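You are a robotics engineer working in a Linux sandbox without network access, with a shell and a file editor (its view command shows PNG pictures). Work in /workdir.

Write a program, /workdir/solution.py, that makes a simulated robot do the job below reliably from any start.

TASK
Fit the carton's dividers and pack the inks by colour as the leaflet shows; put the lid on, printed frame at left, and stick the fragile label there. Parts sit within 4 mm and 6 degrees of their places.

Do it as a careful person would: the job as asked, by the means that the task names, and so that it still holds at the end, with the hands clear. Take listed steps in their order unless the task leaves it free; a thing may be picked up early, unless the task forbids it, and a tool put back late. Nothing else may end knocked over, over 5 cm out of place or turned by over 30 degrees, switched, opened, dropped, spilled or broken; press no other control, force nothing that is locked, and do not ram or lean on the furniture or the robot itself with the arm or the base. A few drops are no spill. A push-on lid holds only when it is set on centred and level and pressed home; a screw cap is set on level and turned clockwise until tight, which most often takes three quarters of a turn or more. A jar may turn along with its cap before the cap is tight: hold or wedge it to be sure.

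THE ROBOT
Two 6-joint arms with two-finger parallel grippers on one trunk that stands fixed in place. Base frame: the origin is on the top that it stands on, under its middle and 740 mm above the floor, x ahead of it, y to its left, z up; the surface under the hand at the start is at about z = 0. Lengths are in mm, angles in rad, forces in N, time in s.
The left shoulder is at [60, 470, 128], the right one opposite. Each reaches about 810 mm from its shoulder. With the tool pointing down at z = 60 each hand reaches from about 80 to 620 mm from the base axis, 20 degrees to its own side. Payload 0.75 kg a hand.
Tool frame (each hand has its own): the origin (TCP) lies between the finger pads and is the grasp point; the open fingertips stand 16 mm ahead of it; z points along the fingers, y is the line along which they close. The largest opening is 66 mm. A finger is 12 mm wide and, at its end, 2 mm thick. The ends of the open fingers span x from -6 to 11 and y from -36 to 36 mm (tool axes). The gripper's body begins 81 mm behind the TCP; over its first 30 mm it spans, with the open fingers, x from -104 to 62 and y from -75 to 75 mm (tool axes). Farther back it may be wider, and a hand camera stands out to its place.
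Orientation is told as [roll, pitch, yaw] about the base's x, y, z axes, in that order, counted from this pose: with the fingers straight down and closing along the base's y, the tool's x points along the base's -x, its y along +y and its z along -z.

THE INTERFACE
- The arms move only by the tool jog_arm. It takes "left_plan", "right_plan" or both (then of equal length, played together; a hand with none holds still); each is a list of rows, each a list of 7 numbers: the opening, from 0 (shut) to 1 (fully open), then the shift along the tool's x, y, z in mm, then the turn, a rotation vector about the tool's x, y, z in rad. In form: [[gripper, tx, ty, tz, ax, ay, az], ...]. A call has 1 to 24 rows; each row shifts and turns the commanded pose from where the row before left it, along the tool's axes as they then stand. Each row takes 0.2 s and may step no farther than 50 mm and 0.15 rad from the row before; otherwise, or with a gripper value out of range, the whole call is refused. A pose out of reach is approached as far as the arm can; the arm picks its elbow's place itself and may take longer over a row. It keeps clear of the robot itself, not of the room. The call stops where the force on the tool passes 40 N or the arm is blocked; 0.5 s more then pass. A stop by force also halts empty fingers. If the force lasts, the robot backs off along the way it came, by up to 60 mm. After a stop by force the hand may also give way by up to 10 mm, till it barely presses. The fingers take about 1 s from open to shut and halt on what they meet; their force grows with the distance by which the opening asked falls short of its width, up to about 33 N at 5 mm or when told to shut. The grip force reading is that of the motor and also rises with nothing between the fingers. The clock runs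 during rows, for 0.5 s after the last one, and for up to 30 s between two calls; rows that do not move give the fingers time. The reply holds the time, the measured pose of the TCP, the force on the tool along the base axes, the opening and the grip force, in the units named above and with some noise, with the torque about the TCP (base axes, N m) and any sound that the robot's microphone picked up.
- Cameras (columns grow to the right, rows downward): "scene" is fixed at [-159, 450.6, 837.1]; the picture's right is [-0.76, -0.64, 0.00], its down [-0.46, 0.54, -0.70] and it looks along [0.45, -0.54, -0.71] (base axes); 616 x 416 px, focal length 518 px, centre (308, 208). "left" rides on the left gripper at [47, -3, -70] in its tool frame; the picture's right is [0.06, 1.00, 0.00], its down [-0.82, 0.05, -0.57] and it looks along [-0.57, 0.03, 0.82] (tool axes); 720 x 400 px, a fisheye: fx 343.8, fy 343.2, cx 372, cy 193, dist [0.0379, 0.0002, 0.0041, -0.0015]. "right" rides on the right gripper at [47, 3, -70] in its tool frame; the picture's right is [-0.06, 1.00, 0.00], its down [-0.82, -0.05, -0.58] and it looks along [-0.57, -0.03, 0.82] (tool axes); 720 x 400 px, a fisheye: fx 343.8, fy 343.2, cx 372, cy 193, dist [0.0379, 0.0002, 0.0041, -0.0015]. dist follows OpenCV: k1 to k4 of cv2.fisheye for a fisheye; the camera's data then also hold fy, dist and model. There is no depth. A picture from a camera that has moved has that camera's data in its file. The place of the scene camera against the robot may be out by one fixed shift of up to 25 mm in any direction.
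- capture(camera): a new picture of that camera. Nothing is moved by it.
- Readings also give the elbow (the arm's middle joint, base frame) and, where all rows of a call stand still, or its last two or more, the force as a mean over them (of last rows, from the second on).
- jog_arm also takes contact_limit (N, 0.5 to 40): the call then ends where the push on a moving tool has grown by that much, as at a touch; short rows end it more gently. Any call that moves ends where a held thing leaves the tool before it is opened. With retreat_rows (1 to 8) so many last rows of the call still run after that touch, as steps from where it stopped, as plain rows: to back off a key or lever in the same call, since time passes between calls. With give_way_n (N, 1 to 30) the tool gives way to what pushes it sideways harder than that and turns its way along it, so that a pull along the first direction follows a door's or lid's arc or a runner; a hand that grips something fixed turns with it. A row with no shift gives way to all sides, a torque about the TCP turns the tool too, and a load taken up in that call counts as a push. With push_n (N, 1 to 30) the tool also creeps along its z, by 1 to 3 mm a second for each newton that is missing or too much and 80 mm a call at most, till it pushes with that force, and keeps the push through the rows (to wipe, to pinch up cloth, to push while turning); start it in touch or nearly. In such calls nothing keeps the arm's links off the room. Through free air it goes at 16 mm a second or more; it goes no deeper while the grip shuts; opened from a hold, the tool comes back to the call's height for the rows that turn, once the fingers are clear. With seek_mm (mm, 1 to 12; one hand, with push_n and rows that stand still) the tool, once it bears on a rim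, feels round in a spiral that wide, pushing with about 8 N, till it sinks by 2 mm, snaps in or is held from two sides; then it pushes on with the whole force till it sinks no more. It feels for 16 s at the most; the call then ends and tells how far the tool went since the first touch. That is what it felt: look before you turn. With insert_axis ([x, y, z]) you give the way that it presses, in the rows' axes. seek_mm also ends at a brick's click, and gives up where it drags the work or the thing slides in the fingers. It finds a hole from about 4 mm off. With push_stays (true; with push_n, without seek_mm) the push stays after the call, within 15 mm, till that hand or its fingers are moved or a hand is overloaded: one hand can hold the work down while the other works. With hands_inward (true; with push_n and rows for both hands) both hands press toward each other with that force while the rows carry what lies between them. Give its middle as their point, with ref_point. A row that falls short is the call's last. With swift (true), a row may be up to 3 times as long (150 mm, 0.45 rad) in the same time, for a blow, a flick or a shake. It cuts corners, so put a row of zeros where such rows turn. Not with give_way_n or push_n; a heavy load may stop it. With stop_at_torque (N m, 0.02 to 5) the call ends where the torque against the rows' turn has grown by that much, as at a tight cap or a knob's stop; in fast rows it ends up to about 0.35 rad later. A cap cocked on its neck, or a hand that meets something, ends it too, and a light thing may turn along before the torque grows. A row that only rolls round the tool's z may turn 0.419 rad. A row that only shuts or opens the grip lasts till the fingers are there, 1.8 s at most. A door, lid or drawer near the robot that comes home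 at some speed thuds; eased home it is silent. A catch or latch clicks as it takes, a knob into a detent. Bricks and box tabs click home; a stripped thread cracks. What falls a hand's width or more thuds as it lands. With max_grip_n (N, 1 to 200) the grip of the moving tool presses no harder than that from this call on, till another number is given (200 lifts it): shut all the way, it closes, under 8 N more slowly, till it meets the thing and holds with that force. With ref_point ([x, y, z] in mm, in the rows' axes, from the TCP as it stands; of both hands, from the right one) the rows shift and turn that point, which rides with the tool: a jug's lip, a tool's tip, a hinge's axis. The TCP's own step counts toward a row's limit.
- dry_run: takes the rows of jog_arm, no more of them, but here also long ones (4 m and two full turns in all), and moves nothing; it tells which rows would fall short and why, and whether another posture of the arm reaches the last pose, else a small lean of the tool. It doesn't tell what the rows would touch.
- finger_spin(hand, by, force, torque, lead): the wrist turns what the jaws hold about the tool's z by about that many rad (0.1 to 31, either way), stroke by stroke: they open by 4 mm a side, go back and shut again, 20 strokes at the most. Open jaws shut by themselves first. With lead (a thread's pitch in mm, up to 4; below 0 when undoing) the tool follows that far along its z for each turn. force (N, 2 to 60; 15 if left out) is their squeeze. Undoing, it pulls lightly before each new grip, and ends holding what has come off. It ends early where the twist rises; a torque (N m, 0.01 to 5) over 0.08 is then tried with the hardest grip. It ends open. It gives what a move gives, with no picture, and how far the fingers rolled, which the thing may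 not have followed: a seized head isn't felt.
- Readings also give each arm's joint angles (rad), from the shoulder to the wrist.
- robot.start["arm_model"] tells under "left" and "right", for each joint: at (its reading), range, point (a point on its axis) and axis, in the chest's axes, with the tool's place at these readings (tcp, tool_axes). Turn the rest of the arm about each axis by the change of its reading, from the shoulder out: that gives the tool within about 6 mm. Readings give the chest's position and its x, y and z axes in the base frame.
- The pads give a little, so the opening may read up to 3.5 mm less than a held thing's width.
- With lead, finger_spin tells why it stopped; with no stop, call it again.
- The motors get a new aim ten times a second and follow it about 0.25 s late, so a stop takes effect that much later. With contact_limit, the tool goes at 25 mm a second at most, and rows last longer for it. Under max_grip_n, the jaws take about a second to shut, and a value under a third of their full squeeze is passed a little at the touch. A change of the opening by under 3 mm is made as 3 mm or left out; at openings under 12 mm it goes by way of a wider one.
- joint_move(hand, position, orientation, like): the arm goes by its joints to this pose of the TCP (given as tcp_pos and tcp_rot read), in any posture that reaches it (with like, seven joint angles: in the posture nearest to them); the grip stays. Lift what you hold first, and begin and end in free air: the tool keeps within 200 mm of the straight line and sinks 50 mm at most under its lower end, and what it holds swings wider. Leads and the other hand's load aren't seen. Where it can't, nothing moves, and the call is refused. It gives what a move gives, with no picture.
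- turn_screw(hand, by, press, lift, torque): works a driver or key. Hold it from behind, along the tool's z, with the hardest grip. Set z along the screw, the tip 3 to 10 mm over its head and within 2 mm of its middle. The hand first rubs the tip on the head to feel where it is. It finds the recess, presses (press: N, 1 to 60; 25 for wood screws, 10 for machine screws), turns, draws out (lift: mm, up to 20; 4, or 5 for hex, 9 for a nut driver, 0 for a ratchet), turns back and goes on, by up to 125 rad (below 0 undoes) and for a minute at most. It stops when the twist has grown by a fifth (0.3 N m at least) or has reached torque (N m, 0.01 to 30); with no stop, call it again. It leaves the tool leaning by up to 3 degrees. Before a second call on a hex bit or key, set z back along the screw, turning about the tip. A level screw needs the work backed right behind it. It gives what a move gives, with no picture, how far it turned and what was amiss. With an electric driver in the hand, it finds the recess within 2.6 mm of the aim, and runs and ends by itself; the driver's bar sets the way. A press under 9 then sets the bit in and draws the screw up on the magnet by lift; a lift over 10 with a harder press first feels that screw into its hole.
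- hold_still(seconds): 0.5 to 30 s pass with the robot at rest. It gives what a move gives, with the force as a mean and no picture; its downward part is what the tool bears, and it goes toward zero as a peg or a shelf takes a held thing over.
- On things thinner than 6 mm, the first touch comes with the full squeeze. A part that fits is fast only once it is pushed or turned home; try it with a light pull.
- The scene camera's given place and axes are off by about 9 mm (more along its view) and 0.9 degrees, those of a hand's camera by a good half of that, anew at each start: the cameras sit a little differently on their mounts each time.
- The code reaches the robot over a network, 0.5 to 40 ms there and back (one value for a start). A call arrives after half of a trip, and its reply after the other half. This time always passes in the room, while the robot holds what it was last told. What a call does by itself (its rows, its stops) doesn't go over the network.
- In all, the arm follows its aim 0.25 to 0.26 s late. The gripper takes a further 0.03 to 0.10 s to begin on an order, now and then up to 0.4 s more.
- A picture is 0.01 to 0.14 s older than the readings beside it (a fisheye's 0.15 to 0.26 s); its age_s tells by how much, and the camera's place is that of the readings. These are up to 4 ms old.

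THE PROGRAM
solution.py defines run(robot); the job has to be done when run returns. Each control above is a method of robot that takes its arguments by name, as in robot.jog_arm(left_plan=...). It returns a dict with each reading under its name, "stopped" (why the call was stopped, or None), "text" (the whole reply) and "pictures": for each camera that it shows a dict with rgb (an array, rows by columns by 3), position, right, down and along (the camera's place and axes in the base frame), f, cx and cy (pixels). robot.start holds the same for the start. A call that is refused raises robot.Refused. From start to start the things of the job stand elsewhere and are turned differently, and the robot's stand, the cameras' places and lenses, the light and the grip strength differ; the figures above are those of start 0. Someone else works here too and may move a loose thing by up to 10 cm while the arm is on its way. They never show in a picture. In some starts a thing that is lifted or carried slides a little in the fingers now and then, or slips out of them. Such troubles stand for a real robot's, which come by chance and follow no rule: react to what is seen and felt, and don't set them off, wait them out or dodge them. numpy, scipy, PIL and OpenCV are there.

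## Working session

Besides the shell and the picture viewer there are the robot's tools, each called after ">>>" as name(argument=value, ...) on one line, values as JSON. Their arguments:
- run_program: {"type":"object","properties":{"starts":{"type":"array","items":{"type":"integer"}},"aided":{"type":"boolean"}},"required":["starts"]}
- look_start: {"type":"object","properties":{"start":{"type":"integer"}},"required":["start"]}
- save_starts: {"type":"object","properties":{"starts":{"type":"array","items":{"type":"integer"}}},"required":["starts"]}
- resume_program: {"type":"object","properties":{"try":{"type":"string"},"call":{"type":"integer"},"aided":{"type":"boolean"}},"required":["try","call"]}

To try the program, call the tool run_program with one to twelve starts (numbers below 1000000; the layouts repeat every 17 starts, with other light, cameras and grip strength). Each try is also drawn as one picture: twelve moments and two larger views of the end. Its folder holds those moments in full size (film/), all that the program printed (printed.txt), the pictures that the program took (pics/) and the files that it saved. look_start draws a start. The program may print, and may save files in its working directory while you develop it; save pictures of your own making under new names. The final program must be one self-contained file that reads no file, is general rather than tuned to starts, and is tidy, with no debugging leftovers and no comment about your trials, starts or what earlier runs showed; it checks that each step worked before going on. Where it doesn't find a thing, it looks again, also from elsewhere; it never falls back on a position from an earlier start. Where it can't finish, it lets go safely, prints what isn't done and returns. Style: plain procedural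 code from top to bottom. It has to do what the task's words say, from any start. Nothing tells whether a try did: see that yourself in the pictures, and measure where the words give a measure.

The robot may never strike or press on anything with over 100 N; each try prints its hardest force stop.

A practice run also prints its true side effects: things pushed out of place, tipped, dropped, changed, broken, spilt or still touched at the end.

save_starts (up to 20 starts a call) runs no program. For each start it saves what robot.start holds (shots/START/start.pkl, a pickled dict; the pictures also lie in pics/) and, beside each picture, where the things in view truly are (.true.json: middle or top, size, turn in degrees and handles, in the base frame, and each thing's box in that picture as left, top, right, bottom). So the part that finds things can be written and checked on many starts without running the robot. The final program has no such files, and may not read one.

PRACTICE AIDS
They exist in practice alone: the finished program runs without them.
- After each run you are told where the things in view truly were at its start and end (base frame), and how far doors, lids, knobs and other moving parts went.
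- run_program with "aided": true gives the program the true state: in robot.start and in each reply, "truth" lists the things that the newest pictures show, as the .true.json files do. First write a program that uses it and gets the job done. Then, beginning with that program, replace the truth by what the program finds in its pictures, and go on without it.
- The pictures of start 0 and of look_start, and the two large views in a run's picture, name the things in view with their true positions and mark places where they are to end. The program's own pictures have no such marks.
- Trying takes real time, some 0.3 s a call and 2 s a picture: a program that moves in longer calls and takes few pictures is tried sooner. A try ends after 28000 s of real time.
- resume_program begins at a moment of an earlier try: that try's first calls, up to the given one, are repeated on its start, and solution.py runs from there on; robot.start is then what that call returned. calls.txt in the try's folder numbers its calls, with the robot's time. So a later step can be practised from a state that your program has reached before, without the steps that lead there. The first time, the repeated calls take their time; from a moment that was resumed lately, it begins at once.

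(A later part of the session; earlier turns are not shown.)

View /workdir/runs/002_start1/pics/000_scene.png

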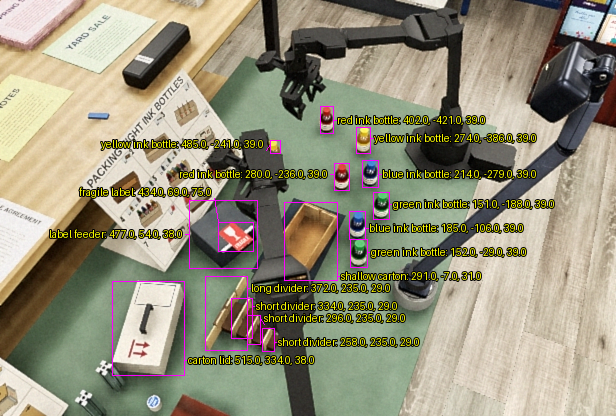

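```bash
cd /workdir; mkdir -p dev view; cat > dev/overview.py <<'E'
import pickle, json, numpy as np, cv2
from PIL import Image
ims=[]
for s in range(17):
    d=pickle.load(open(f'shots/{s}/start.pkl','rb'))
    p=d['pictures']['scene']
    im=p['rgb'].copy(); cv2.putText(im,str(s),(5,25),0,1,(255,0,255),2)
    ims.append(im)
    print('==',s,im.shape,p['position'],p['along'],p['f'],'L',d['left_tcp_pos'],d['left_tcp_rot'],'R',d['right_tcp_pos'],d['right_tcp_rot'], d['chest position'], d['arm_model']['left']['point'][1],d['arm_model']['right']['point'][1])
    for c in('left','right'):
        q=d['pictures'][c]; print('    cam',c,q['f'],q['fy'],q['cx'],q['cy'],q['dist'],q['rgb'].shape)
    T={}
    for c in('scene','left','right'):
        for t in json.load(open(f'shots/{s}/pics/000_{c}.true.json'))['things']:
            T[(t['name'],tuple(t['centre']))]=t
    for t in T.values():
        print('   ',t['name'],t['centre'],t['size'],t['yaw'])
for k in range(0,17,6):
    g=ims[k:k+6]
    while len(g)<6: g.append(np.zeros_like(ims[0]))
    Image.fromarray(np.vstack([np.hstack(g[:3]),np.hstack(g[3:])])).save(f'view/ov{k//6}.png')
E
python3 dev/overview.py
```

```text
== 0 (416, 616, 3) [-159.   450.6  837.1] [ 0.4536 -0.5377 -0.7107] 518.1 L [396.0, 469.4, 282.9] [0.002, 0.019, -0.005] R [379.6, -451.6, 289.9] [0.0, 0.021, 0.0] [0.1, -0.0, 127.9] [60.0, 470.0, 0.0] [60.0, -470.0, 0.0]
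    cam left 343.8 343.2 372.0 193.0 [ 0.0379  0.0002  0.0041 -0.0015] (400, 720, 3)
    cam right 343.8 343.2 372.0 193.0 [ 0.0379  0.0002  0.0041 -0.0015] (400, 720, 3)
    shallow carton [272.0, -87.0, 31.0] [189.0, 93.0, 55.0] -169.0
    long divider [372.0, 235.0, 29.0] [181.0, 3.0, 46.0] -90.0
    short divider [334.0, 235.0, 29.0] [85.0, 3.0, 46.0] -90.0
    short divider [296.0, 235.0, 29.0] [85.0, 3.0, 46.0] -90.0
    short divider [258.0, 235.0, 29.0] [85.0, 3.0, 46.0] -90.0
    red ink bottle [299.0, -437.0, 39.0] [38.0, 38.0, 78.0] 81.0
    yellow ink bottle [173.0, -299.0, 39.0] [38.0, 38.0, 78.0] -73.0
    green ink bottle [92.0, -43.0, 39.0] [38.0, 38.0, 78.0] 1.0
    blue ink bottle [489.0, -151.0, 39.0] [38.0, 38.0, 78.0] -26.0
    green ink bottle [281.0, -265.0, 39.0] [38.0, 38.0, 78.0] 112.0
    blue ink bottle [388.0, -255.0, 39.0] [38.0, 38.0, 78.0] 129.0
    red ink bottle [225.0, -364.0, 39.0] [38.0, 38.0, 78.0] -95.0
    yellow ink bottle [494.0, -350.0, 39.0] [38.0, 38.0, 78.0] -168.0
    carton lid [585.0, 292.0, 38.0] [198.0, 102.0, 75.0] -162.0
    fragile label [442.0, -12.0, 75.0] [46.0, 74.0, 0.0] -86.0
    corner post [515.0, 472.0, 50.0] [24.0, 24.0, 100.0] -90.0
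== 1 (416, 616, 3) [ -46.3  705.3 1202.8] [ 0.2381 -0.5436 -0.8048] 571.5 L [347.9, 54.0, 222.8] [0.019, 0.014, -0.007] R [395.6, -260.0, 224.7] [-0.01, 0.017, 0.005] [0.0, 0.0, 128.0] [60.0, 470.0, 0.0] [60.0, -470.0, 0.0]
    cam left 343.8 343.2 372.0 193.0 [ 0.0379  0.0002  0.0041 -0.0015] (400, 720, 3)
    cam right 343.8 343.2 372.0 193.0 [ 0.0379  0.0002  0.0041 -0.0015] (400, 720, 3)
    shallow carton [291.0, -7.0, 31.0] [189.0, 93.0, 55.0] 85.0
    long divider [372.0, 235.0, 29.0] [181.0, 3.0, 46.0] -90.0
    short divider [334.0, 235.0, 29.0] [85.0, 3.0, 46.0] -90.0
    short divider [296.0, 235.0, 29.0] [85.0, 3.0, 46.0] -90.0
    short divider [258.0, 235.0, 29.0] [85.0, 3.0, 46.0] -90.0
    red ink bottle [402.0, -421.0, 39.0] [38.0, 38.0, 78.0] -113.0
    yellow ink bottle [274.0, -386.0, 39.0] [38.0, 38.0, 78.0] 161.0
    green ink bottle [151.0, -188.0, 39.0] [38.0, 38.0, 78.0] 105.0
    blue ink bottle [214.0, -279.0, 39.0] [38.0, 38.0, 78.0] 89.0
    green ink bottle [152.0, -29.0, 39.0] [38.0, 38.0, 78.0] 0.0
    blue ink bottle [185.0, -106.0, 39.0] [38.0, 38.0, 78.0] 136.0
    red ink bottle [280.0, -236.0, 39.0] [38.0, 38.0, 78.0] 72.0
    yellow ink bottle [485.0, -241.0, 39.0] [38.0, 38.0, 78.0] 177.0
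    carton lid [515.0, 334.0, 38.0] [198.0, 102.0, 75.0] 109.0
    fragile label [434.0, 69.0, 75.0] [46.0, 74.0, 0.0] -110.0
    label feeder [477.0, 54.0, 38.0] [120.0, 118.0, 75.0] -110.0
== 2 (416, 616, 3) [-445.3 1659.4 1468. ] [ 0.3328 -0.7574 -0.5618] 571.5 L [394.1, 470.6, 202.1] [0.002, 0.018, -0.004] R [341.4, -417.7, 334.1] [-0.004, 0.018, 0.002] [-0.0, 0.1, 128.0] [60.0, 470.0, 0.0] [60.0, -470.0, 0.0]
    cam left 343.8 343.2 372.0 193.0 [ 0.0379  0.0002  0.0041 -0.0015] (400, 720, 3)
    cam right 343.8 343.2 372.0 193.0 [ 0.0379  0.0002  0.0041 -0.0015] (400, 720, 3)
    shallow carton [307.0, -188.0, 31.0] [189.0, 93.0, 55.0] -166.0
    long divider [372.0, 135.0, 29.0] [181.0, 3.0, 46.0] -90.0
    short divider [334.0, 135.0, 29.0] [85.0, 3.0, 46.0] -90.0
    short divider [296.0, 135.0, 29.0] [85.0, 3.0, 46.0] -90.0
    short divider [258.0, 135.0, 29.0] [85.0, 3.0, 46.0] -90.0
    red ink bottle [287.0, -421.0, 39.0] [38.0, 38.0, 78.0] -151.0
    yellow ink bottle [245.0, -500.0, 39.0] [38.0, 38.0, 78.0] -158.0
    green ink bottle [358.0, -421.0, 39.0] [38.0, 38.0, 78.0] -98.0
    blue ink bottle [506.0, -436.0, 39.0] [38.0, 38.0, 78.0] 61.0
    green ink bottle [507.0, -238.0, 39.0] [38.0, 38.0, 78.0] 24.0
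    blue ink bottle [324.0, -343.0, 39.0] [38.0, 38.0, 78.0] 92.0
    red ink bottle [129.0, -315.0, 39.0] [38.0, 38.0, 78.0] -104.0
    yellow ink bottle [148.0, -130.0, 39.0] [38.0, 38.0, 78.0] 62.0
    carton lid [586.0, 238.0, 38.0] [198.0, 102.0, 75.0] -29.0
    fragile label [448.0, -122.0, 75.0] [46.0, 74.0, 0.0] -89.0
    foam corner [415.0, 463.0, 15.0] [56.0, 96.0, 30.0] -90.0
== 3 (416, 616, 3) [ -29.5 -941.2 1068. ] [ 0.2499  0.6102 -0.7518] 571.5 L [344.9, 71.5, 222.6] [0.017, 0.014, -0.008] R [296.6, -192.3, 289.0] [-0.016, 0.012, 0.004] [-0.2, -0.1, 127.9] [60.0, 470.0, 0.0] [60.0, -470.0, 0.0]
    cam left 343.8 343.2 372.0 193.0 [ 0.0379  0.0002  0.0041 -0.0015] (400, 720, 3)
    cam right 343.8 343.2 372.0 193.0 [ 0.0379  0.0002  0.0041 -0.0015] (400, 720, 3)
    shallow carton [293.0, -61.0, 31.0] [189.0, 93.0, 55.0] -90.0
    long divider [372.0, 185.0, 29.0] [181.0, 3.0, 46.0] -90.0
    short divider [334.0, 185.0, 29.0] [85.0, 3.0, 46.0] -90.0
    short divider [296.0, 185.0, 29.0] [85.0, 3.0, 46.0] -90.0
    short divider [258.0, 185.0, 29.0] [85.0, 3.0, 46.0] -90.0
    red ink bottle [491.0, -440.0, 39.0] [38.0, 38.0, 78.0] 173.0
    yellow ink bottle [263.0, -238.0, 39.0] [38.0, 38.0, 78.0] -87.0
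    green ink bottle [133.0, 11.0, 39.0] [38.0, 38.0, 78.0] 43.0
    blue ink bottle [497.0, -251.0, 39.0] [38.0, 38.0, 78.0] -14.0
    green ink bottle [431.0, 12.0, 39.0] [38.0, 38.0, 78.0] 167.0
    blue ink bottle [127.0, -90.0, 39.0] [38.0, 38.0, 78.0] 119.0
    red ink bottle [270.0, -521.0, 39.0] [38.0, 38.0, 78.0] -148.0
    yellow ink bottle [333.0, -339.0, 39.0] [38.0, 38.0, 78.0] -23.0
    carton lid [555.0, 230.0, 38.0] [198.0, 102.0, 75.0] -98.0
    fragile label [444.0, -133.0, 75.0] [46.0, 74.0, 0.0] -82.0
    label feeder [489.0, -127.0, 38.0] [120.0, 118.0, 75.0] -82.0
== 4 (416, 616, 3) [-279.  -621.1 1044.1] [ 0.4335  0.5121 -0.7415] 571.5 L [323.8, 139.5, 224.3] [0.015, 0.014, -0.005] R [327.8, -128.5, 224.7] [-0.016, 0.014, 0.007] [-0.1, -0.0, 128.2] [60.0, 470.0, 0.0] [60.0, -470.0, 0.0]
    cam left 343.8 343.2 372.0 193.0 [ 0.0379  0.0002  0.0041 -0.0015] (400, 720, 3)
    cam right 343.8 343.2 372.0 193.0 [ 0.0379  0.0002  0.0041 -0.0015] (400, 720, 3)
    shallow carton [284.0, 28.0, 31.0] [189.0, 93.0, 55.0] -165.0
    long divider [372.0, 285.0, 29.0] [181.0, 3.0, 46.0] -90.0
    short divider [334.0, 285.0, 29.0] [85.0, 3.0, 46.0] -90.0
    short divider [296.0, 285.0, 29.0] [85.0, 3.0, 46.0] -90.0
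    short divider [258.0, 285.0, 29.0] [85.0, 3.0, 46.0] -90.0
    red ink bottle [388.0, -250.0, 39.0] [38.0, 38.0, 78.0] -117.0
    yellow ink bottle [287.0, -162.0, 39.0] [38.0, 38.0, 78.0] 123.0
    green ink bottle [119.0, -17.0, 39.0] [38.0, 38.0, 78.0] -29.0
    blue ink bottle [450.0, -134.0, 39.0] [38.0, 38.0, 78.0] 81.0
    green ink bottle [477.0, 132.0, 39.0] [38.0, 38.0, 78.0] -70.0
    blue ink bottle [171.0, -109.0, 39.0] [38.0, 38.0, 78.0] -1.0
    red ink bottle [207.0, -271.0, 39.0] [38.0, 38.0, 78.0] -163.0
    yellow ink bottle [300.0, -368.0, 39.0] [38.0, 38.0, 78.0] -92.0
    carton lid [467.0, 335.0, 38.0] [198.0, 102.0, 75.0] -91.0
    fragile label [430.0, 12.0, 75.0] [46.0, 74.0, 0.0] -92.0
    label feeder [476.0, 10.0, 38.0] [120.0, 118.0, 75.0] -92.0
== 5 (416, 616, 3) [-87.9 629.1 771.7] [ 0.4423 -0.6756 -0.5899] 500.2 L [396.1, 469.1, 284.3] [0.001, 0.019, 0.002] R [317.4, -425.7, 289.7] [-0.005, 0.018, -0.002] [-0.0, 0.0, 127.9] [60.0, 470.0, 0.0] [60.0, -470.0, 0.0]
    cam left 343.8 343.2 372.0 193.0 [ 0.0379  0.0002  0.0041 -0.0015] (400, 720, 3)
    cam right 343.8 343.2 372.0 193.0 [ 0.0379  0.0002  0.0041 -0.0015] (400, 720, 3)
    shallow carton [285.0, -36.0, 31.0] [189.0, 93.0, 55.0] -94.0
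    long divider [372.0, 135.0, 29.0] [181.0, 3.0, 46.0] -90.0
    short divider [334.0, 135.0, 29.0] [85.0, 3.0, 46.0] -90.0
    short divider [296.0, 135.0, 29.0] [85.0, 3.0, 46.0] -90.0
    short divider [258.0, 135.0, 29.0] [85.0, 3.0, 46.0] -90.0
    red ink bottle [320.0, -397.0, 39.0] [38.0, 38.0, 78.0] 129.0
    yellow ink bottle [228.0, -474.0, 39.0] [38.0, 38.0, 78.0] -99.0
    green ink bottle [173.0, -291.0, 39.0] [38.0, 38.0, 78.0] 2.0
    blue ink bottle [152.0, -125.0, 39.0] [38.0, 38.0, 78.0] -22.0
    green ink bottle [392.0, -420.0, 39.0] [38.0, 38.0, 78.0] -50.0
    blue ink bottle [475.0, -439.0, 39.0] [38.0, 38.0, 78.0] 38.0
    red ink bottle [470.0, -537.0, 39.0] [38.0, 38.0, 78.0] 118.0
    yellow ink bottle [436.0, -196.0, 39.0] [38.0, 38.0, 78.0] 171.0
    carton lid [543.0, 136.0, 38.0] [198.0, 102.0, 75.0] 158.0
    fragile label [428.0, -73.0, 75.0] [46.0, 74.0, 0.0] -89.0
    corner post [515.0, 438.0, 50.0] [24.0, 24.0, 100.0] -90.0
== 6 (416, 616, 3) [ -37.1 -449.8  859.3] [ 0.3296  0.433  -0.8389] 443.8 L [286.4, 22.8, 221.9] [0.021, 0.012, -0.007] R [311.6, -279.5, 308.1] [-0.012, 0.016, 0.002] [-0.1, -0.1, 128.2] [60.0, 470.0, 0.0] [60.0, -470.0, 0.0]
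    cam left 343.8 343.2 372.0 193.0 [ 0.0379  0.0002  0.0041 -0.0015] (400, 720, 3)
    cam right 343.8 343.2 372.0 193.0 [ 0.0379  0.0002  0.0041 -0.0015] (400, 720, 3)
    shallow carton [303.0, 29.0, 31.0] [189.0, 93.0, 55.0] -89.0
    long divider [372.0, 285.0, 29.0] [181.0, 3.0, 46.0] -90.0
    short divider [334.0, 285.0, 29.0] [85.0, 3.0, 46.0] -90.0
    short divider [296.0, 285.0, 29.0] [85.0, 3.0, 46.0] -90.0
    short divider [258.0, 285.0, 29.0] [85.0, 3.0, 46.0] -90.0
    red ink bottle [99.0, -68.0, 39.0] [38.0, 38.0, 78.0] 129.0
    yellow ink bottle [335.0, -409.0, 39.0] [38.0, 38.0, 78.0] -72.0
    green ink bottle [126.0, -341.0, 39.0] [38.0, 38.0, 78.0] 16.0
    blue ink bottle [155.0, -150.0, 39.0] [38.0, 38.0, 78.0] 163.0
    green ink bottle [290.0, -185.0, 39.0] [38.0, 38.0, 78.0] 127.0
    blue ink bottle [477.0, -235.0, 39.0] [38.0, 38.0, 78.0] 21.0
    red ink bottle [179.0, -89.0, 39.0] [38.0, 38.0, 78.0] 7.0
    yellow ink bottle [372.0, -201.0, 39.0] [38.0, 38.0, 78.0] 105.0
    carton lid [467.0, 273.0, 38.0] [198.0, 102.0, 75.0] -87.0
    fragile label [430.0, -6.0, 75.0] [46.0, 74.0, 0.0] -86.0
    label feeder [476.0, -2.0, 38.0] [120.0, 118.0, 75.0] -86.0
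== 7 (416, 616, 3) [-261.8  511.9  750.2] [ 0.5772 -0.4764 -0.6632] 571.5 L [331.8, 118.7, 224.3] [0.016, 0.014, -0.007] R [320.0, -148.2, 224.7] [-0.018, 0.012, 0.007] [0.0, 0.1, 128.1] [60.0, 470.0, 0.0] [60.0, -470.0, 0.0]
    cam left 343.8 343.2 372.0 193.0 [ 0.0379  0.0002  0.0041 -0.0015] (400, 720, 3)
    cam right 343.8 343.2 372.0 193.0 [ 0.0379  0.0002  0.0041 -0.0015] (400, 720, 3)
    shallow carton [293.0, 54.0, 31.0] [189.0, 93.0, 55.0] 96.0
    long divider [322.0, 285.0, 29.0] [181.0, 3.0, 46.0] -90.0
    short divider [284.0, 285.0, 29.0] [85.0, 3.0, 46.0] -90.0
    short divider [246.0, 285.0, 29.0] [85.0, 3.0, 46.0] -90.0
    short divider [208.0, 285.0, 29.0] [85.0, 3.0, 46.0] -90.0
    red ink bottle [476.0, -159.0, 39.0] [38.0, 38.0, 78.0] 92.0
    yellow ink bottle [249.0, -156.0, 39.0] [38.0, 38.0, 78.0] -64.0
    green ink bottle [337.0, -148.0, 39.0] [38.0, 38.0, 78.0] -175.0
    blue ink bottle [369.0, -388.0, 39.0] [38.0, 38.0, 78.0] 50.0
    green ink bottle [140.0, 16.0, 39.0] [38.0, 38.0, 78.0] 142.0
    blue ink bottle [151.0, -151.0, 39.0] [38.0, 38.0, 78.0] 87.0
    red ink bottle [249.0, -343.0, 39.0] [38.0, 38.0, 78.0] 15.0
    yellow ink bottle [405.0, -276.0, 39.0] [38.0, 38.0, 78.0] 150.0
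    carton lid [488.0, 373.0, 38.0] [198.0, 102.0, 75.0] 27.0
    fragile label [400.0, 10.0, 75.0] [46.0, 74.0, 0.0] -90.0
    label feeder [446.0, 10.0, 38.0] [120.0, 118.0, 75.0] -90.0
== 8 (416, 616, 3) [-362.4  931.6 1397.7] [ 0.4163 -0.528  -0.7402] 571.5 L [334.7, 109.8, 222.7] [0.017, 0.014, -0.005] R [287.6, -206.6, 310.8] [-0.01, 0.013, 0.005] [0.1, -0.0, 127.9] [60.0, 470.0, 0.0] [60.0, -470.0, 0.0]
    cam left 343.8 343.2 372.0 193.0 [ 0.0379  0.0002  0.0041 -0.0015] (400, 720, 3)
    cam right 343.8 343.2 372.0 193.0 [ 0.0379  0.0002  0.0041 -0.0015] (400, 720, 3)
    shallow carton [303.0, 21.0, 31.0] [189.0, 93.0, 55.0] -93.0
    long divider [372.0, 285.0, 29.0] [181.0, 3.0, 46.0] -90.0
    short divider [334.0, 285.0, 29.0] [85.0, 3.0, 46.0] -90.0
    short divider [296.0, 285.0, 29.0] [85.0, 3.0, 46.0] -90.0
    short divider [258.0, 285.0, 29.0] [85.0, 3.0, 46.0] -90.0
    red ink bottle [427.0, -387.0, 39.0] [38.0, 38.0, 78.0] 113.0
    yellow ink bottle [421.0, -217.0, 39.0] [38.0, 38.0, 78.0] -74.0
    green ink bottle [448.0, -101.0, 39.0] [38.0, 38.0, 78.0] -96.0
    blue ink bottle [262.0, -225.0, 39.0] [38.0, 38.0, 78.0] -86.0
    green ink bottle [181.0, -46.0, 39.0] [38.0, 38.0, 78.0] -97.0
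    blue ink bottle [249.0, -153.0, 39.0] [38.0, 38.0, 78.0] -123.0
    red ink bottle [379.0, -149.0, 39.0] [38.0, 38.0, 78.0] -81.0
    yellow ink bottle [285.0, -294.0, 39.0] [38.0, 38.0, 78.0] 75.0
    carton lid [466.0, 303.0, 38.0] [198.0, 102.0, 75.0] -98.0
    fragile label [415.0, 12.0, 75.0] [46.0, 74.0, 0.0] -92.0
    label feeder [461.0, 10.0, 38.0] [120.0, 118.0, 75.0] -92.0
== 9 (416, 616, 3) [ -228.7 -1049.   1314.7] [ 0.3079  0.6085 -0.7313] 571.5 L [287.3, 21.1, 223.1] [0.021, 0.01, -0.007] R [393.0, -318.1, 225.8] [-0.007, 0.017, 0.004] [-0.1, 0.0, 128.1] [60.0, 470.0, 0.0] [60.0, -470.0, 0.0]
    cam left 343.8 343.2 372.0 193.0 [ 0.0379  0.0002  0.0041 -0.0015] (400, 720, 3)
    cam right 343.8 343.2 372.0 193.0 [ 0.0379  0.0002  0.0041 -0.0015] (400, 720, 3)
    shallow carton [290.0, -32.0, 31.0] [189.0, 93.0, 55.0] -26.0
    long divider [372.0, 285.0, 29.0] [181.0, 3.0, 46.0] -90.0
    short divider [334.0, 285.0, 29.0] [85.0, 3.0, 46.0] -90.0
    short divider [296.0, 285.0, 29.0] [85.0, 3.0, 46.0] -90.0
    short divider [258.0, 285.0, 29.0] [85.0, 3.0, 46.0] -90.0
    red ink bottle [492.0, -172.0, 39.0] [38.0, 38.0, 78.0] -179.0
    yellow ink bottle [339.0, -301.0, 39.0] [38.0, 38.0, 78.0] -70.0
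    green ink bottle [263.0, -419.0, 39.0] [38.0, 38.0, 78.0] 125.0
    blue ink bottle [554.0, -221.0, 39.0] [38.0, 38.0, 78.0] -5.0
    green ink bottle [424.0, -166.0, 39.0] [38.0, 38.0, 78.0] -168.0
    blue ink bottle [191.0, -345.0, 39.0] [38.0, 38.0, 78.0] -33.0
    red ink bottle [358.0, -383.0, 39.0] [38.0, 38.0, 78.0] -117.0
    yellow ink bottle [90.0, -181.0, 39.0] [38.0, 38.0, 78.0] -16.0
    carton lid [569.0, 391.0, 38.0] [198.0, 102.0, 75.0] -13.0
    fragile label [443.0, 48.0, 75.0] [46.0, 74.0, 0.0] -95.0
    label feeder [489.0, 44.0, 38.0] [120.0, 118.0, 75.0] -95.0
== 10 (416, 616, 3) [-248.4 -467.2  787.5] [ 0.5246  0.5018 -0.6878] 571.5 L [346.0, 68.3, 223.6] [0.017, 0.012, -0.009] R [441.5, -396.9, 225.1] [-0.005, 0.021, 0.002] [-0.0, 0.0, 128.1] [60.0, 470.0, 0.0] [60.0, -470.0, 0.0]
    cam left 343.8 343.2 372.0 193.0 [ 0.0379  0.0002  0.0041 -0.0015] (400, 720, 3)
    cam right 343.8 343.2 372.0 193.0 [ 0.0379  0.0002  0.0041 -0.0015] (400, 720, 3)
    shallow carton [294.0, -42.0, 31.0] [189.0, 93.0, 55.0] -178.0
    long divider [372.0, 285.0, 29.0] [181.0, 3.0, 46.0] -90.0
    short divider [334.0, 285.0, 29.0] [85.0, 3.0, 46.0] -90.0
    short divider [296.0, 285.0, 29.0] [85.0, 3.0, 46.0] -90.0
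    short divider [258.0, 285.0, 29.0] [85.0, 3.0, 46.0] -90.0
    red ink bottle [449.0, -204.0, 39.0] [38.0, 38.0, 78.0] -145.0
    yellow ink bottle [141.0, -140.0, 39.0] [38.0, 38.0, 78.0] 114.0
    green ink bottle [518.0, -222.0, 39.0] [38.0, 38.0, 78.0] 96.0
    blue ink bottle [361.0, -207.0, 39.0] [38.0, 38.0, 78.0] -10.0
    green ink bottle [263.0, -157.0, 39.0] [38.0, 38.0, 78.0] -82.0
    blue ink bottle [405.0, -131.0, 39.0] [38.0, 38.0, 78.0] -100.0
    red ink bottle [414.0, -320.0, 39.0] [38.0, 38.0, 78.0] 115.0
    yellow ink bottle [266.0, -330.0, 39.0] [38.0, 38.0, 78.0] -52.0
    carton lid [497.0, 378.0, 38.0] [198.0, 102.0, 75.0] -82.0
    fragile label [450.0, 10.0, 75.0] [46.0, 74.0, 0.0] -90.0
    label feeder [496.0, 10.0, 38.0] [120.0, 118.0, 75.0] -90.0
== 11 (416, 616, 3) [-119.4  536.1  851.8] [ 0.5221 -0.4848 -0.7017] 571.5 L [395.2, 468.8, 241.2] [0.002, 0.019, 0.0] R [315.4, -315.1, 248.8] [-0.009, 0.018, 0.004] [0.2, 0.2, 128.0] [60.0, 470.0, 0.0] [60.0, -470.0, 0.0]
    cam left 343.8 343.2 372.0 193.0 [ 0.0379  0.0002  0.0041 -0.0015] (400, 720, 3)
    cam right 343.8 343.2 372.0 193.0 [ 0.0379  0.0002  0.0041 -0.0015] (400, 720, 3)
    shallow carton [316.0, -68.0, 31.0] [189.0, 93.0, 55.0] -43.0
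    long divider [372.0, 235.0, 29.0] [181.0, 3.0, 46.0] -90.0
    short divider [334.0, 235.0, 29.0] [85.0, 3.0, 46.0] -90.0
    short divider [296.0, 235.0, 29.0] [85.0, 3.0, 46.0] -90.0
    short divider [258.0, 235.0, 29.0] [85.0, 3.0, 46.0] -90.0
    red ink bottle [479.0, -177.0, 39.0] [38.0, 38.0, 78.0] -48.0
    yellow ink bottle [158.0, -178.0, 39.0] [38.0, 38.0, 78.0] -62.0
    green ink bottle [247.0, -230.0, 39.0] [38.0, 38.0, 78.0] -30.0
    blue ink bottle [443.0, -329.0, 39.0] [38.0, 38.0, 78.0] 63.0
    green ink bottle [503.0, -261.0, 39.0] [38.0, 38.0, 78.0] 30.0
    blue ink bottle [339.0, -290.0, 39.0] [38.0, 38.0, 78.0] 82.0
    red ink bottle [179.0, -333.0, 39.0] [38.0, 38.0, 78.0] 117.0
    yellow ink bottle [262.0, -470.0, 39.0] [38.0, 38.0, 78.0] 24.0
    carton lid [472.0, 246.0, 38.0] [198.0, 102.0, 75.0] 100.0
    fragile label [450.0, -40.0, 75.0] [46.0, 74.0, 0.0] -90.0
    corner post [515.0, 472.0, 50.0] [24.0, 24.0, 100.0] -90.0
== 12 (416, 616, 3) [147.7 528.7 930.1] [ 0.2065 -0.4861 -0.8491] 473.2 L [286.9, 22.4, 223.2] [0.021, 0.012, -0.007] R [282.8, -212.8, 321.9] [-0.014, 0.012, 0.005] [-0.0, 0.0, 128.0] [60.0, 470.0, 0.0] [60.0, -470.0, 0.0]
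    cam left 343.8 343.2 372.0 193.0 [ 0.0379  0.0002  0.0041 -0.0015] (400, 720, 3)
    cam right 343.8 343.2 372.0 193.0 [ 0.0379  0.0002  0.0041 -0.0015] (400, 720, 3)
    shallow carton [290.0, 40.0, 31.0] [189.0, 93.0, 55.0] -174.0
    long divider [372.0, 285.0, 29.0] [181.0, 3.0, 46.0] -90.0
    short divider [334.0, 285.0, 29.0] [85.0, 3.0, 46.0] -90.0
    short divider [296.0, 285.0, 29.0] [85.0, 3.0, 46.0] -90.0
    short divider [258.0, 285.0, 29.0] [85.0, 3.0, 46.0] -90.0
    red ink bottle [130.0, -74.0, 39.0] [38.0, 38.0, 78.0] 30.0
    yellow ink bottle [355.0, -411.0, 39.0] [38.0, 38.0, 78.0] -9.0
    green ink bottle [146.0, -201.0, 39.0] [38.0, 38.0, 78.0] 87.0
    blue ink bottle [325.0, -263.0, 39.0] [38.0, 38.0, 78.0] -30.0
    green ink bottle [487.0, -184.0, 39.0] [38.0, 38.0, 78.0] 110.0
    blue ink bottle [413.0, -135.0, 39.0] [38.0, 38.0, 78.0] -5.0
    red ink bottle [310.0, -329.0, 39.0] [38.0, 38.0, 78.0] 93.0
    yellow ink bottle [239.0, -268.0, 39.0] [38.0, 38.0, 78.0] 82.0
    carton lid [572.0, 364.0, 38.0] [198.0, 102.0, 75.0] 137.0
    fragile label [438.0, 74.0, 75.0] [46.0, 74.0, 0.0] -82.0
    label feeder [483.0, 80.0, 38.0] [120.0, 118.0, 75.0] -82.0
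== 13 (416, 616, 3) [-156.1  589.6  814.5] [ 0.471  -0.6191 -0.6284] 507.1 L [394.2, 471.1, 201.8] [0.0, 0.021, -0.002] R [336.6, -437.3, 341.2] [-0.003, 0.018, 0.002] [-0.1, -0.2, 128.1] [60.0, 470.0, 0.0] [60.0, -470.0, 0.0]
    cam left 343.8 343.2 372.0 193.0 [ 0.0379  0.0002  0.0041 -0.0015] (400, 720, 3)
    cam right 343.8 343.2 372.0 193.0 [ 0.0379  0.0002  0.0041 -0.0015] (400, 720, 3)
    shallow carton [343.0, -127.0, 31.0] [189.0, 93.0, 55.0] 92.0
    long divider [372.0, 135.0, 29.0] [181.0, 3.0, 46.0] -90.0
    short divider [334.0, 135.0, 29.0] [85.0, 3.0, 46.0] -90.0
    short divider [296.0, 135.0, 29.0] [85.0, 3.0, 46.0] -90.0
    short divider [258.0, 135.0, 29.0] [85.0, 3.0, 46.0] -90.0
    red ink bottle [258.0, -385.0, 39.0] [38.0, 38.0, 78.0] 129.0
    yellow ink bottle [174.0, -323.0, 39.0] [38.0, 38.0, 78.0] 137.0
    green ink bottle [102.0, -345.0, 39.0] [38.0, 38.0, 78.0] 96.0
    blue ink bottle [362.0, -389.0, 39.0] [38.0, 38.0, 78.0] -156.0
    green ink bottle [251.0, -552.0, 39.0] [38.0, 38.0, 78.0] -77.0
    blue ink bottle [481.0, -381.0, 39.0] [38.0, 38.0, 78.0] -168.0
    red ink bottle [450.0, -120.0, 39.0] [38.0, 38.0, 78.0] 35.0
    yellow ink bottle [157.0, -96.0, 39.0] [38.0, 38.0, 78.0] 80.0
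    carton lid [569.0, 191.0, 38.0] [198.0, 102.0, 75.0] -165.0
    fragile label [443.0, -251.0, 75.0] [46.0, 74.0, 0.0] -87.0
    foam corner [415.0, 463.0, 15.0] [56.0, 96.0, 30.0] -90.0
== 14 (416, 616, 3) [ -50.3 -172.5 1416.7] [ 0.2572  0.128  -0.9578] 571.5 L [302.9, 183.1, 252.2] [0.015, 0.012, -0.004] R [320.6, -147.2, 275.2] [-0.014, 0.012, 0.005] [0.1, -0.0, 128.0] [60.0, 470.0, 0.0] [60.0, -470.0, 0.0]
    cam left 343.8 343.2 372.0 193.0 [ 0.0379  0.0002  0.0041 -0.0015] (400, 720, 3)
    cam right 343.8 343.2 372.0 193.0 [ 0.0379  0.0002  0.0041 -0.0015] (400, 720, 3)
    shallow carton [306.0, 59.0, 31.0] [189.0, 93.0, 55.0] 98.0
    long divider [372.0, 285.0, 29.0] [181.0, 3.0, 46.0] -90.0
    short divider [334.0, 285.0, 29.0] [85.0, 3.0, 46.0] -90.0
    short divider [296.0, 285.0, 29.0] [85.0, 3.0, 46.0] -90.0
    short divider [258.0, 285.0, 29.0] [85.0, 3.0, 46.0] -90.0
    red ink bottle [431.0, -297.0, 39.0] [38.0, 38.0, 78.0] -148.0
    yellow ink bottle [286.0, -237.0, 39.0] [38.0, 38.0, 78.0] -101.0
    green ink bottle [369.0, -221.0, 39.0] [38.0, 38.0, 78.0] 103.0
    blue ink bottle [112.0, -72.0, 39.0] [38.0, 38.0, 78.0] -100.0
    green ink bottle [118.0, 90.0, 39.0] [38.0, 38.0, 78.0] -159.0
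    blue ink bottle [440.0, -366.0, 39.0] [38.0, 38.0, 78.0] 165.0
    red ink bottle [221.0, -157.0, 39.0] [38.0, 38.0, 78.0] -129.0
    yellow ink bottle [514.0, -181.0, 39.0] [38.0, 38.0, 78.0] 143.0
    carton lid [462.0, 333.0, 38.0] [198.0, 102.0, 75.0] -95.0
    fragile label [420.0, 9.0, 75.0] [46.0, 74.0, 0.0] -88.0
    label feeder [466.0, 11.0, 38.0] [120.0, 118.0, 75.0] -88.0
== 15 (416, 616, 3) [ 22.7 558.3 936.9] [ 0.264  -0.4842 -0.8342] 549.8 L [287.5, 17.3, 223.2] [0.021, 0.01, -0.005] R [287.7, -207.1, 286.9] [-0.012, 0.012, 0.005] [0.0, -0.1, 128.0] [60.0, 470.0, 0.0] [60.0, -470.0, 0.0]
    cam left 343.8 343.2 372.0 193.0 [ 0.0379  0.0002  0.0041 -0.0015] (400, 720, 3)
    cam right 343.8 343.2 372.0 193.0 [ 0.0379  0.0002  0.0041 -0.0015] (400, 720, 3)
    shallow carton [301.0, -8.0, 31.0] [189.0, 93.0, 55.0] 175.0
    long divider [372.0, 285.0, 29.0] [181.0, 3.0, 46.0] -90.0
    short divider [334.0, 285.0, 29.0] [85.0, 3.0, 46.0] -90.0
    short divider [296.0, 285.0, 29.0] [85.0, 3.0, 46.0] -90.0
    short divider [258.0, 285.0, 29.0] [85.0, 3.0, 46.0] -90.0
    red ink bottle [286.0, -149.0, 39.0] [38.0, 38.0, 78.0] -164.0
    yellow ink bottle [390.0, -321.0, 39.0] [38.0, 38.0, 78.0] -144.0
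    green ink bottle [419.0, 137.0, 39.0] [38.0, 38.0, 78.0] 96.0
    blue ink bottle [500.0, -163.0, 39.0] [38.0, 38.0, 78.0] -3.0
    green ink bottle [87.0, -248.0, 39.0] [38.0, 38.0, 78.0] 55.0
    blue ink bottle [442.0, -172.0, 39.0] [38.0, 38.0, 78.0] 99.0
    red ink bottle [147.0, 99.0, 39.0] [38.0, 38.0, 78.0] 124.0
    yellow ink bottle [197.0, -129.0, 39.0] [38.0, 38.0, 78.0] 119.0
    carton lid [491.0, 376.0, 38.0] [198.0, 102.0, 75.0] -68.0
    fragile label [445.0, -11.0, 75.0] [46.0, 74.0, 0.0] -87.0
    label feeder [491.0, -9.0, 38.0] [120.0, 118.0, 75.0] -87.0
== 16 (416, 616, 3) [-426.5  768.1  840.6] [ 0.5299 -0.6373 -0.5596] 571.5 L [287.3, 5.2, 222.5] [0.022, 0.01, -0.007] R [276.8, -220.9, 329.9] [-0.014, 0.012, 0.004] [0.2, -0.1, 128.0] [60.0, 470.0, 0.0] [60.0, -470.0, 0.0]
    cam left 343.8 343.2 372.0 193.0 [ 0.0379  0.0002  0.0041 -0.0015] (400, 720, 3)
    cam right 343.8 343.2 372.0 193.0 [ 0.0379  0.0002  0.0041 -0.0015] (400, 720, 3)
    shallow carton [269.0, -1.0, 31.0] [189.0, 93.0, 55.0] 37.0
    long divider [322.0, 235.0, 29.0] [181.0, 3.0, 46.0] -90.0
    short divider [284.0, 235.0, 29.0] [85.0, 3.0, 46.0] -90.0
    short divider [246.0, 235.0, 29.0] [85.0, 3.0, 46.0] -90.0
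    short divider [208.0, 235.0, 29.0] [85.0, 3.0, 46.0] -90.0
    red ink bottle [300.0, -342.0, 39.0] [38.0, 38.0, 78.0] -23.0
    yellow ink bottle [120.0, -109.0, 39.0] [38.0, 38.0, 78.0] 90.0
    green ink bottle [171.0, -198.0, 39.0] [38.0, 38.0, 78.0] -52.0
    blue ink bottle [305.0, -245.0, 39.0] [38.0, 38.0, 78.0] -125.0
    green ink bottle [403.0, -309.0, 39.0] [38.0, 38.0, 78.0] 173.0
    blue ink bottle [463.0, -176.0, 39.0] [38.0, 38.0, 78.0] -64.0
    red ink bottle [105.0, 13.0, 39.0] [38.0, 38.0, 78.0] -122.0
    yellow ink bottle [218.0, -348.0, 39.0] [38.0, 38.0, 78.0] 15.0
    carton lid [470.0, 283.0, 38.0] [198.0, 102.0, 75.0] 11.0
    fragile label [400.0, -40.0, 75.0] [46.0, 74.0, 0.0] -90.0
    label feeder [446.0, -40.0, 38.0] [120.0, 118.0, 75.0] -90.0
```

View /workdir/view/ov0.png

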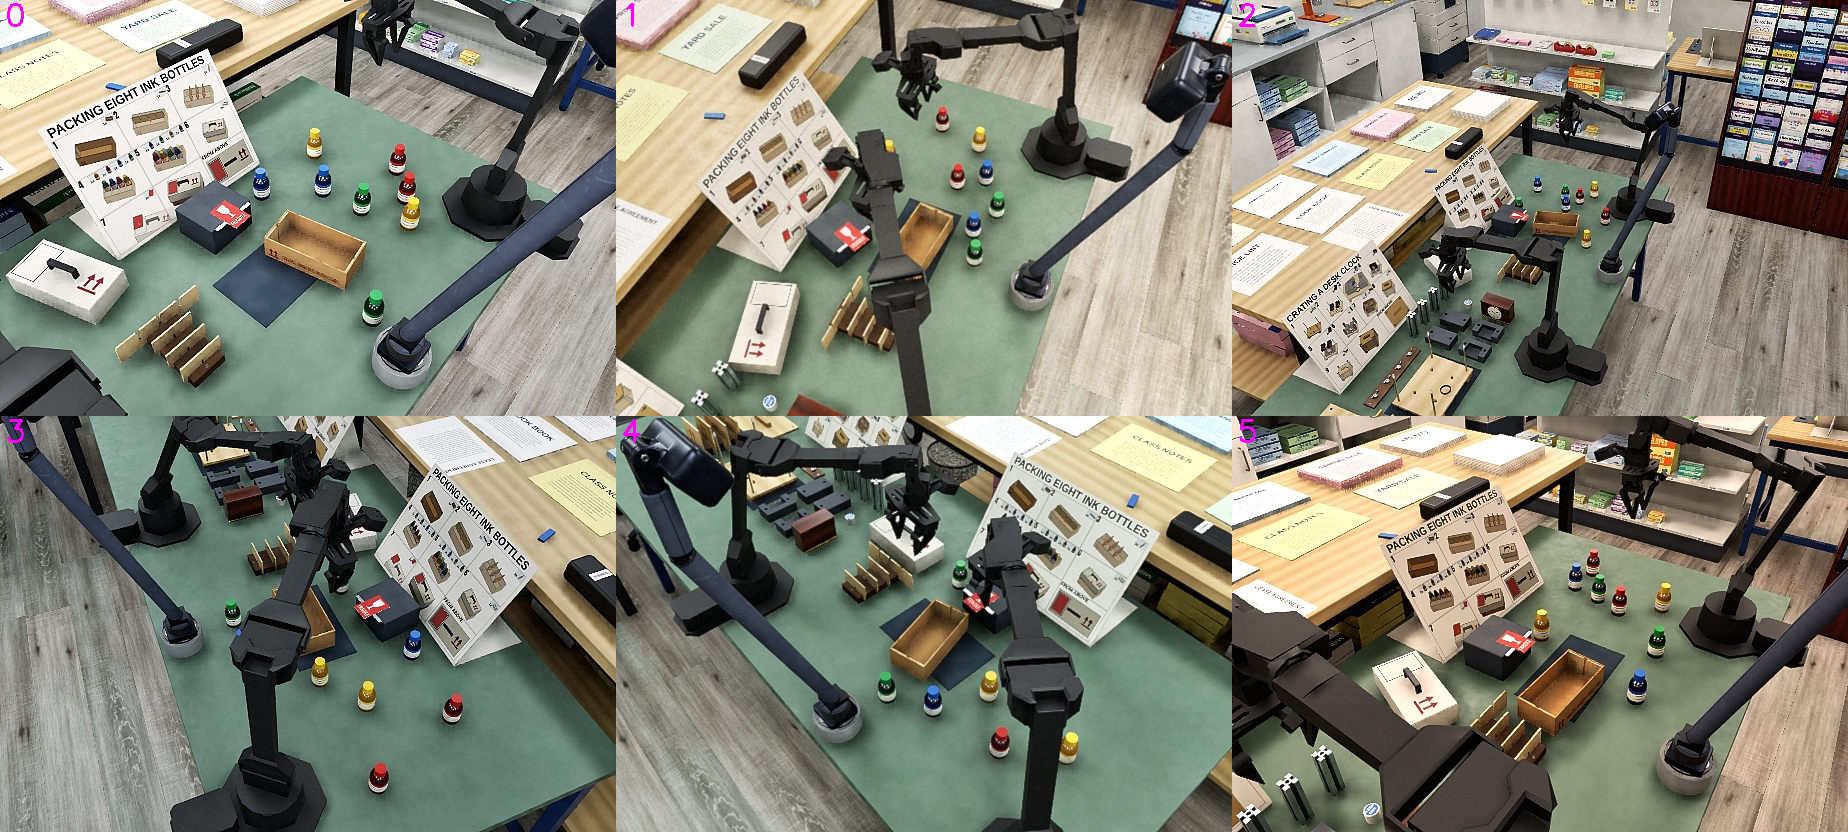

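View /workdir/view/ov1.png

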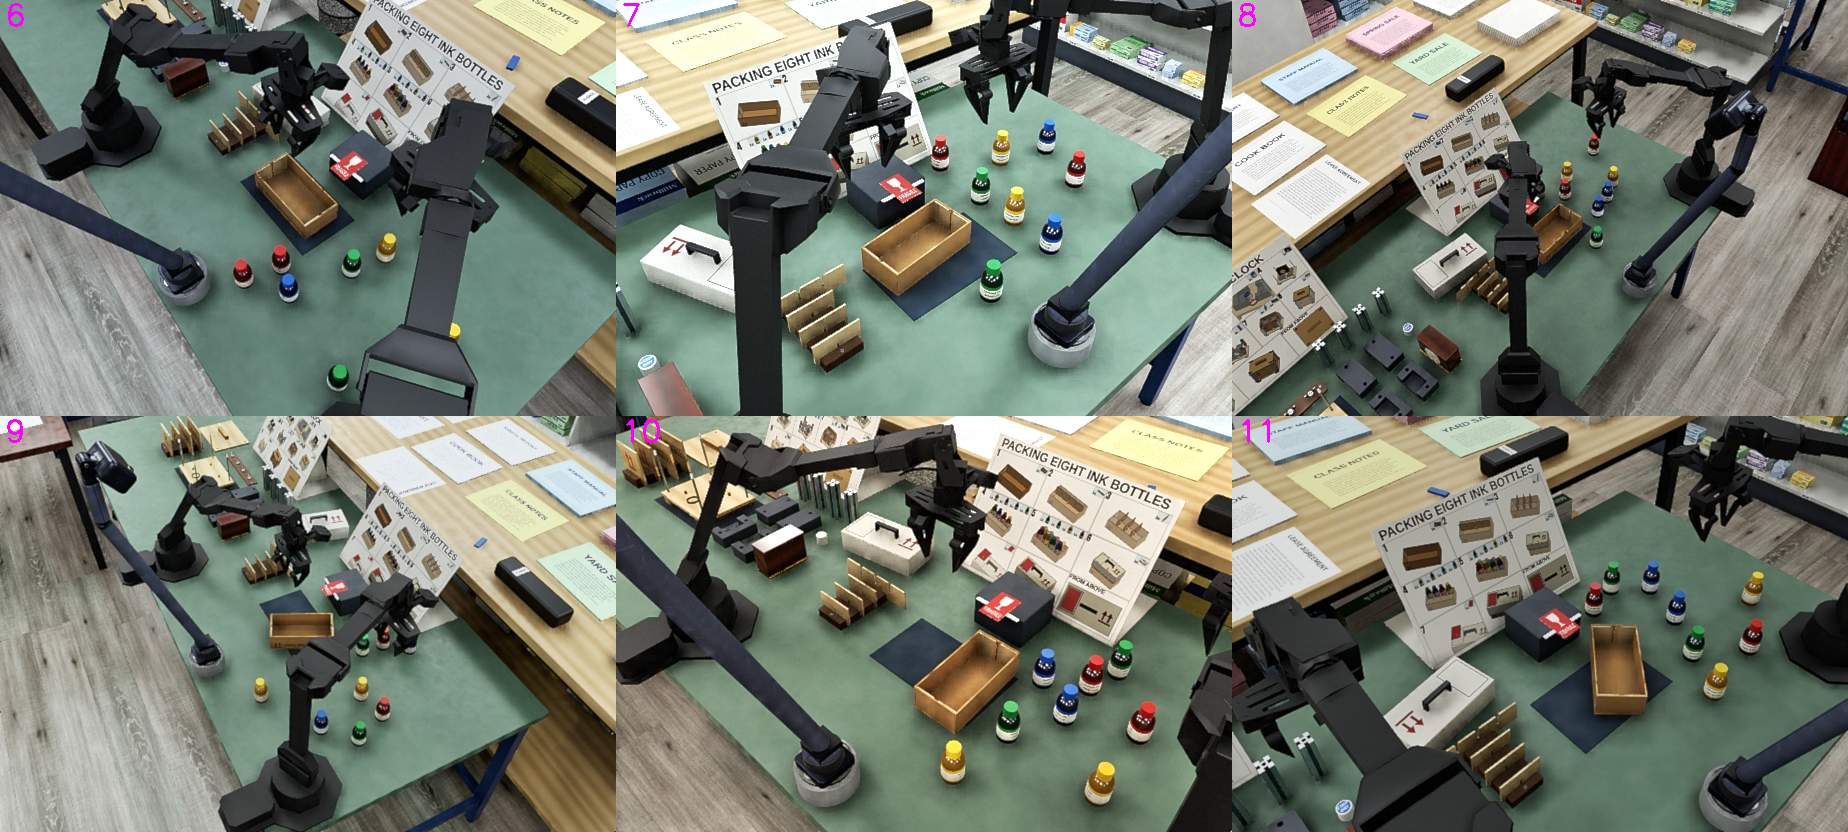

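View /workdir/view/ov2.png

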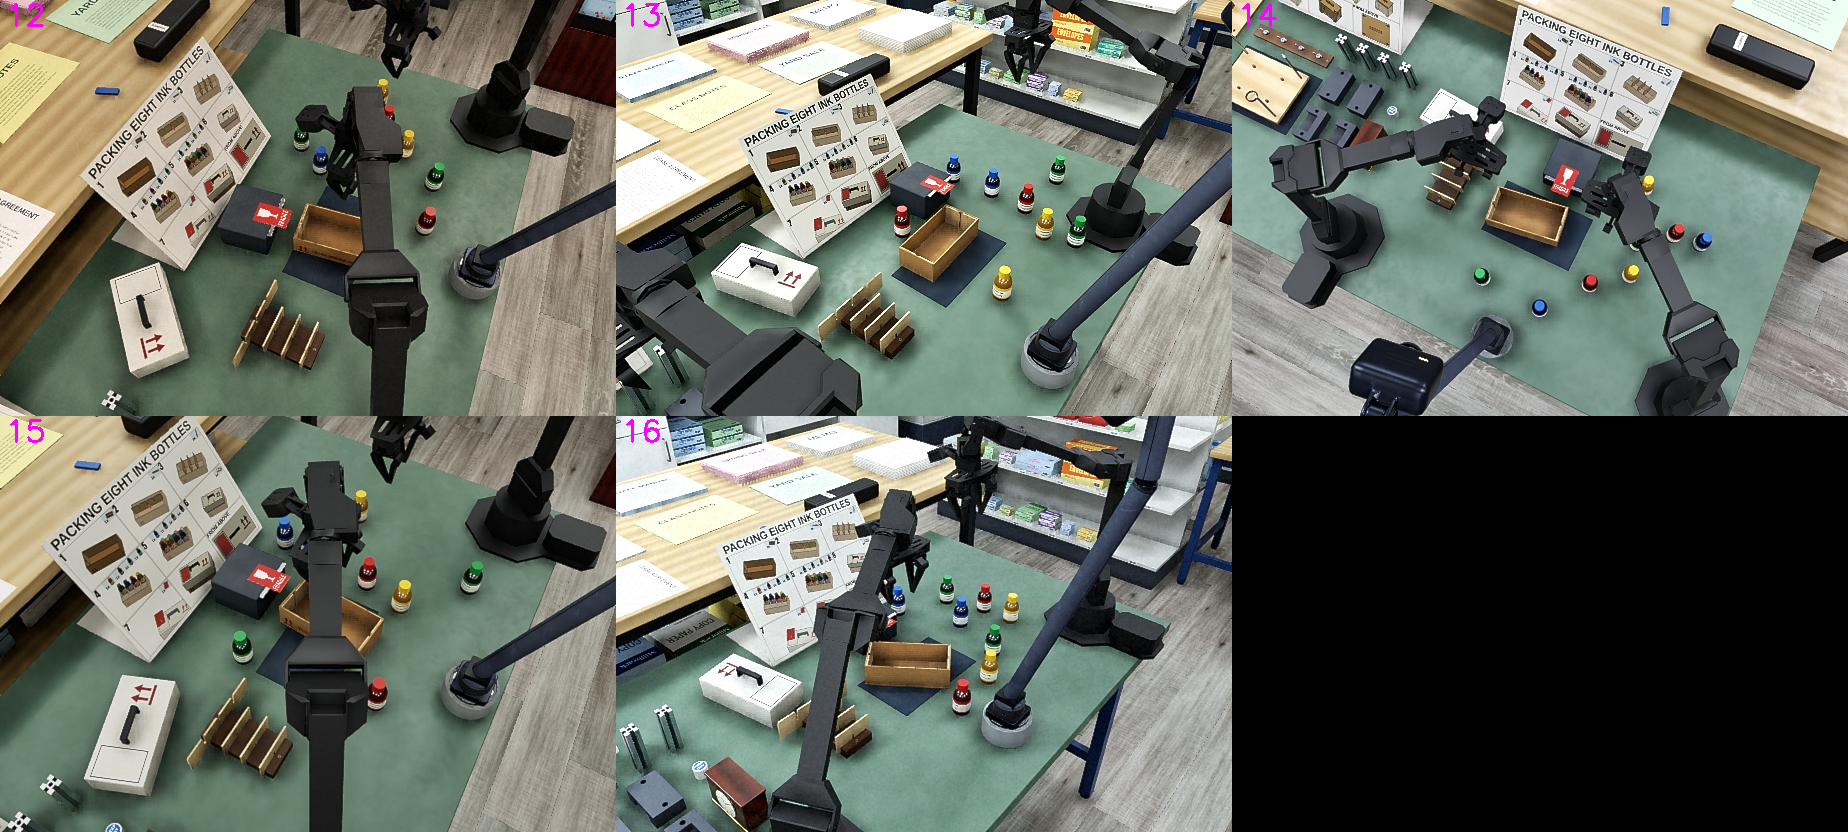

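```bash
cd /workdir; cat > dev/base.py <<'E'
import numpy as np, cv2
from scipy.spatial.transform import Rotation as Rot
R0=np.diag([-1.,1.,-1.])
def rpy(r,p,y): return Rot.from_euler('xyz',[r,p,y]).as_matrix()@R0
class Arm:
    def __init__(s,robot,hand):
        s.robot=robot; s.hand=hand; s.last=robot.start
        s.p,s.R=s.meas(); s.g=min(1,robot.start[hand+'_opening']/66)
    def meas(s):
        return np.array(s.last[s.hand+'_tcp_pos']), rpy(*s.last[s.hand+'_tcp_rot'])
    def go(s,p,R=None,g=None,step=40,**kw):
        p=np.array(p,float); R=s.R if R is None else R; g=s.g if g is None else g
        rv=Rot.from_matrix(s.R.T@R).as_rotvec()
        n=int(max(1,np.ceil(np.linalg.norm(p-s.p)/step),np.ceil(np.linalg.norm(rv)/0.14)))
        rows=[];Rc=s.R
        for i in range(n):
            rows.append([float(g),*map(float,Rc.T@(p-s.p)/n),*map(float,rv/n)])
            Rc=Rc@Rot.from_rotvec(rv/n).as_matrix()
        for k in range(0,n,24):
            s.last=s.robot.jog_arm(**{s.hand+'_plan':rows[k:k+24]},**kw)
        s.p,s.R,s.g=p,R,g
        return s.last
E
cat > solution.py <<'E'
import sys,os,time
sys.path.insert(0,'/workdir/dev')
def run(robot):
    print(os.getcwd(), os.listdir('.'), os.path.exists('/workdir/dev/base.py'), dir(robot))
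    from base import Arm,rpy,np
    L=Arm(robot,'left'); R=Arm(robot,'right')
    t=time.time()
    r=R.go([380,-200,290],rpy(0,0,0)); print(r['text'], r.keys(), list(r.get('pictures',{})), time.time()-t)
    t=time.time()
    r=R.go([400,-20,260],rpy(0,-0.5,0)); print(r['text'], time.time()-t)
    t=time.time()
    r=robot.capture(camera='right'); print(r['text'], r.keys(), time.time()-t)
    r=R.go([490,-20,220],rpy(0,-0.5,0)); print(r['text'])
    r=robot.capture(camera='right')
    r=R.go([300,-87,200],rpy(0,0.5,0)); print(r['text'])
    r=robot.capture(camera='right')
    r=robot.capture(camera='scene')
    r=L.go([330,235,170],rpy(0,0.3,0)); print(r['text'])
    r=robot.capture(camera='left')
    r=L.go([560,292,220],rpy(0,0.3,0)); print(r['text'])
    r=robot.capture(camera='left')
E
```

```text
(no output)
```

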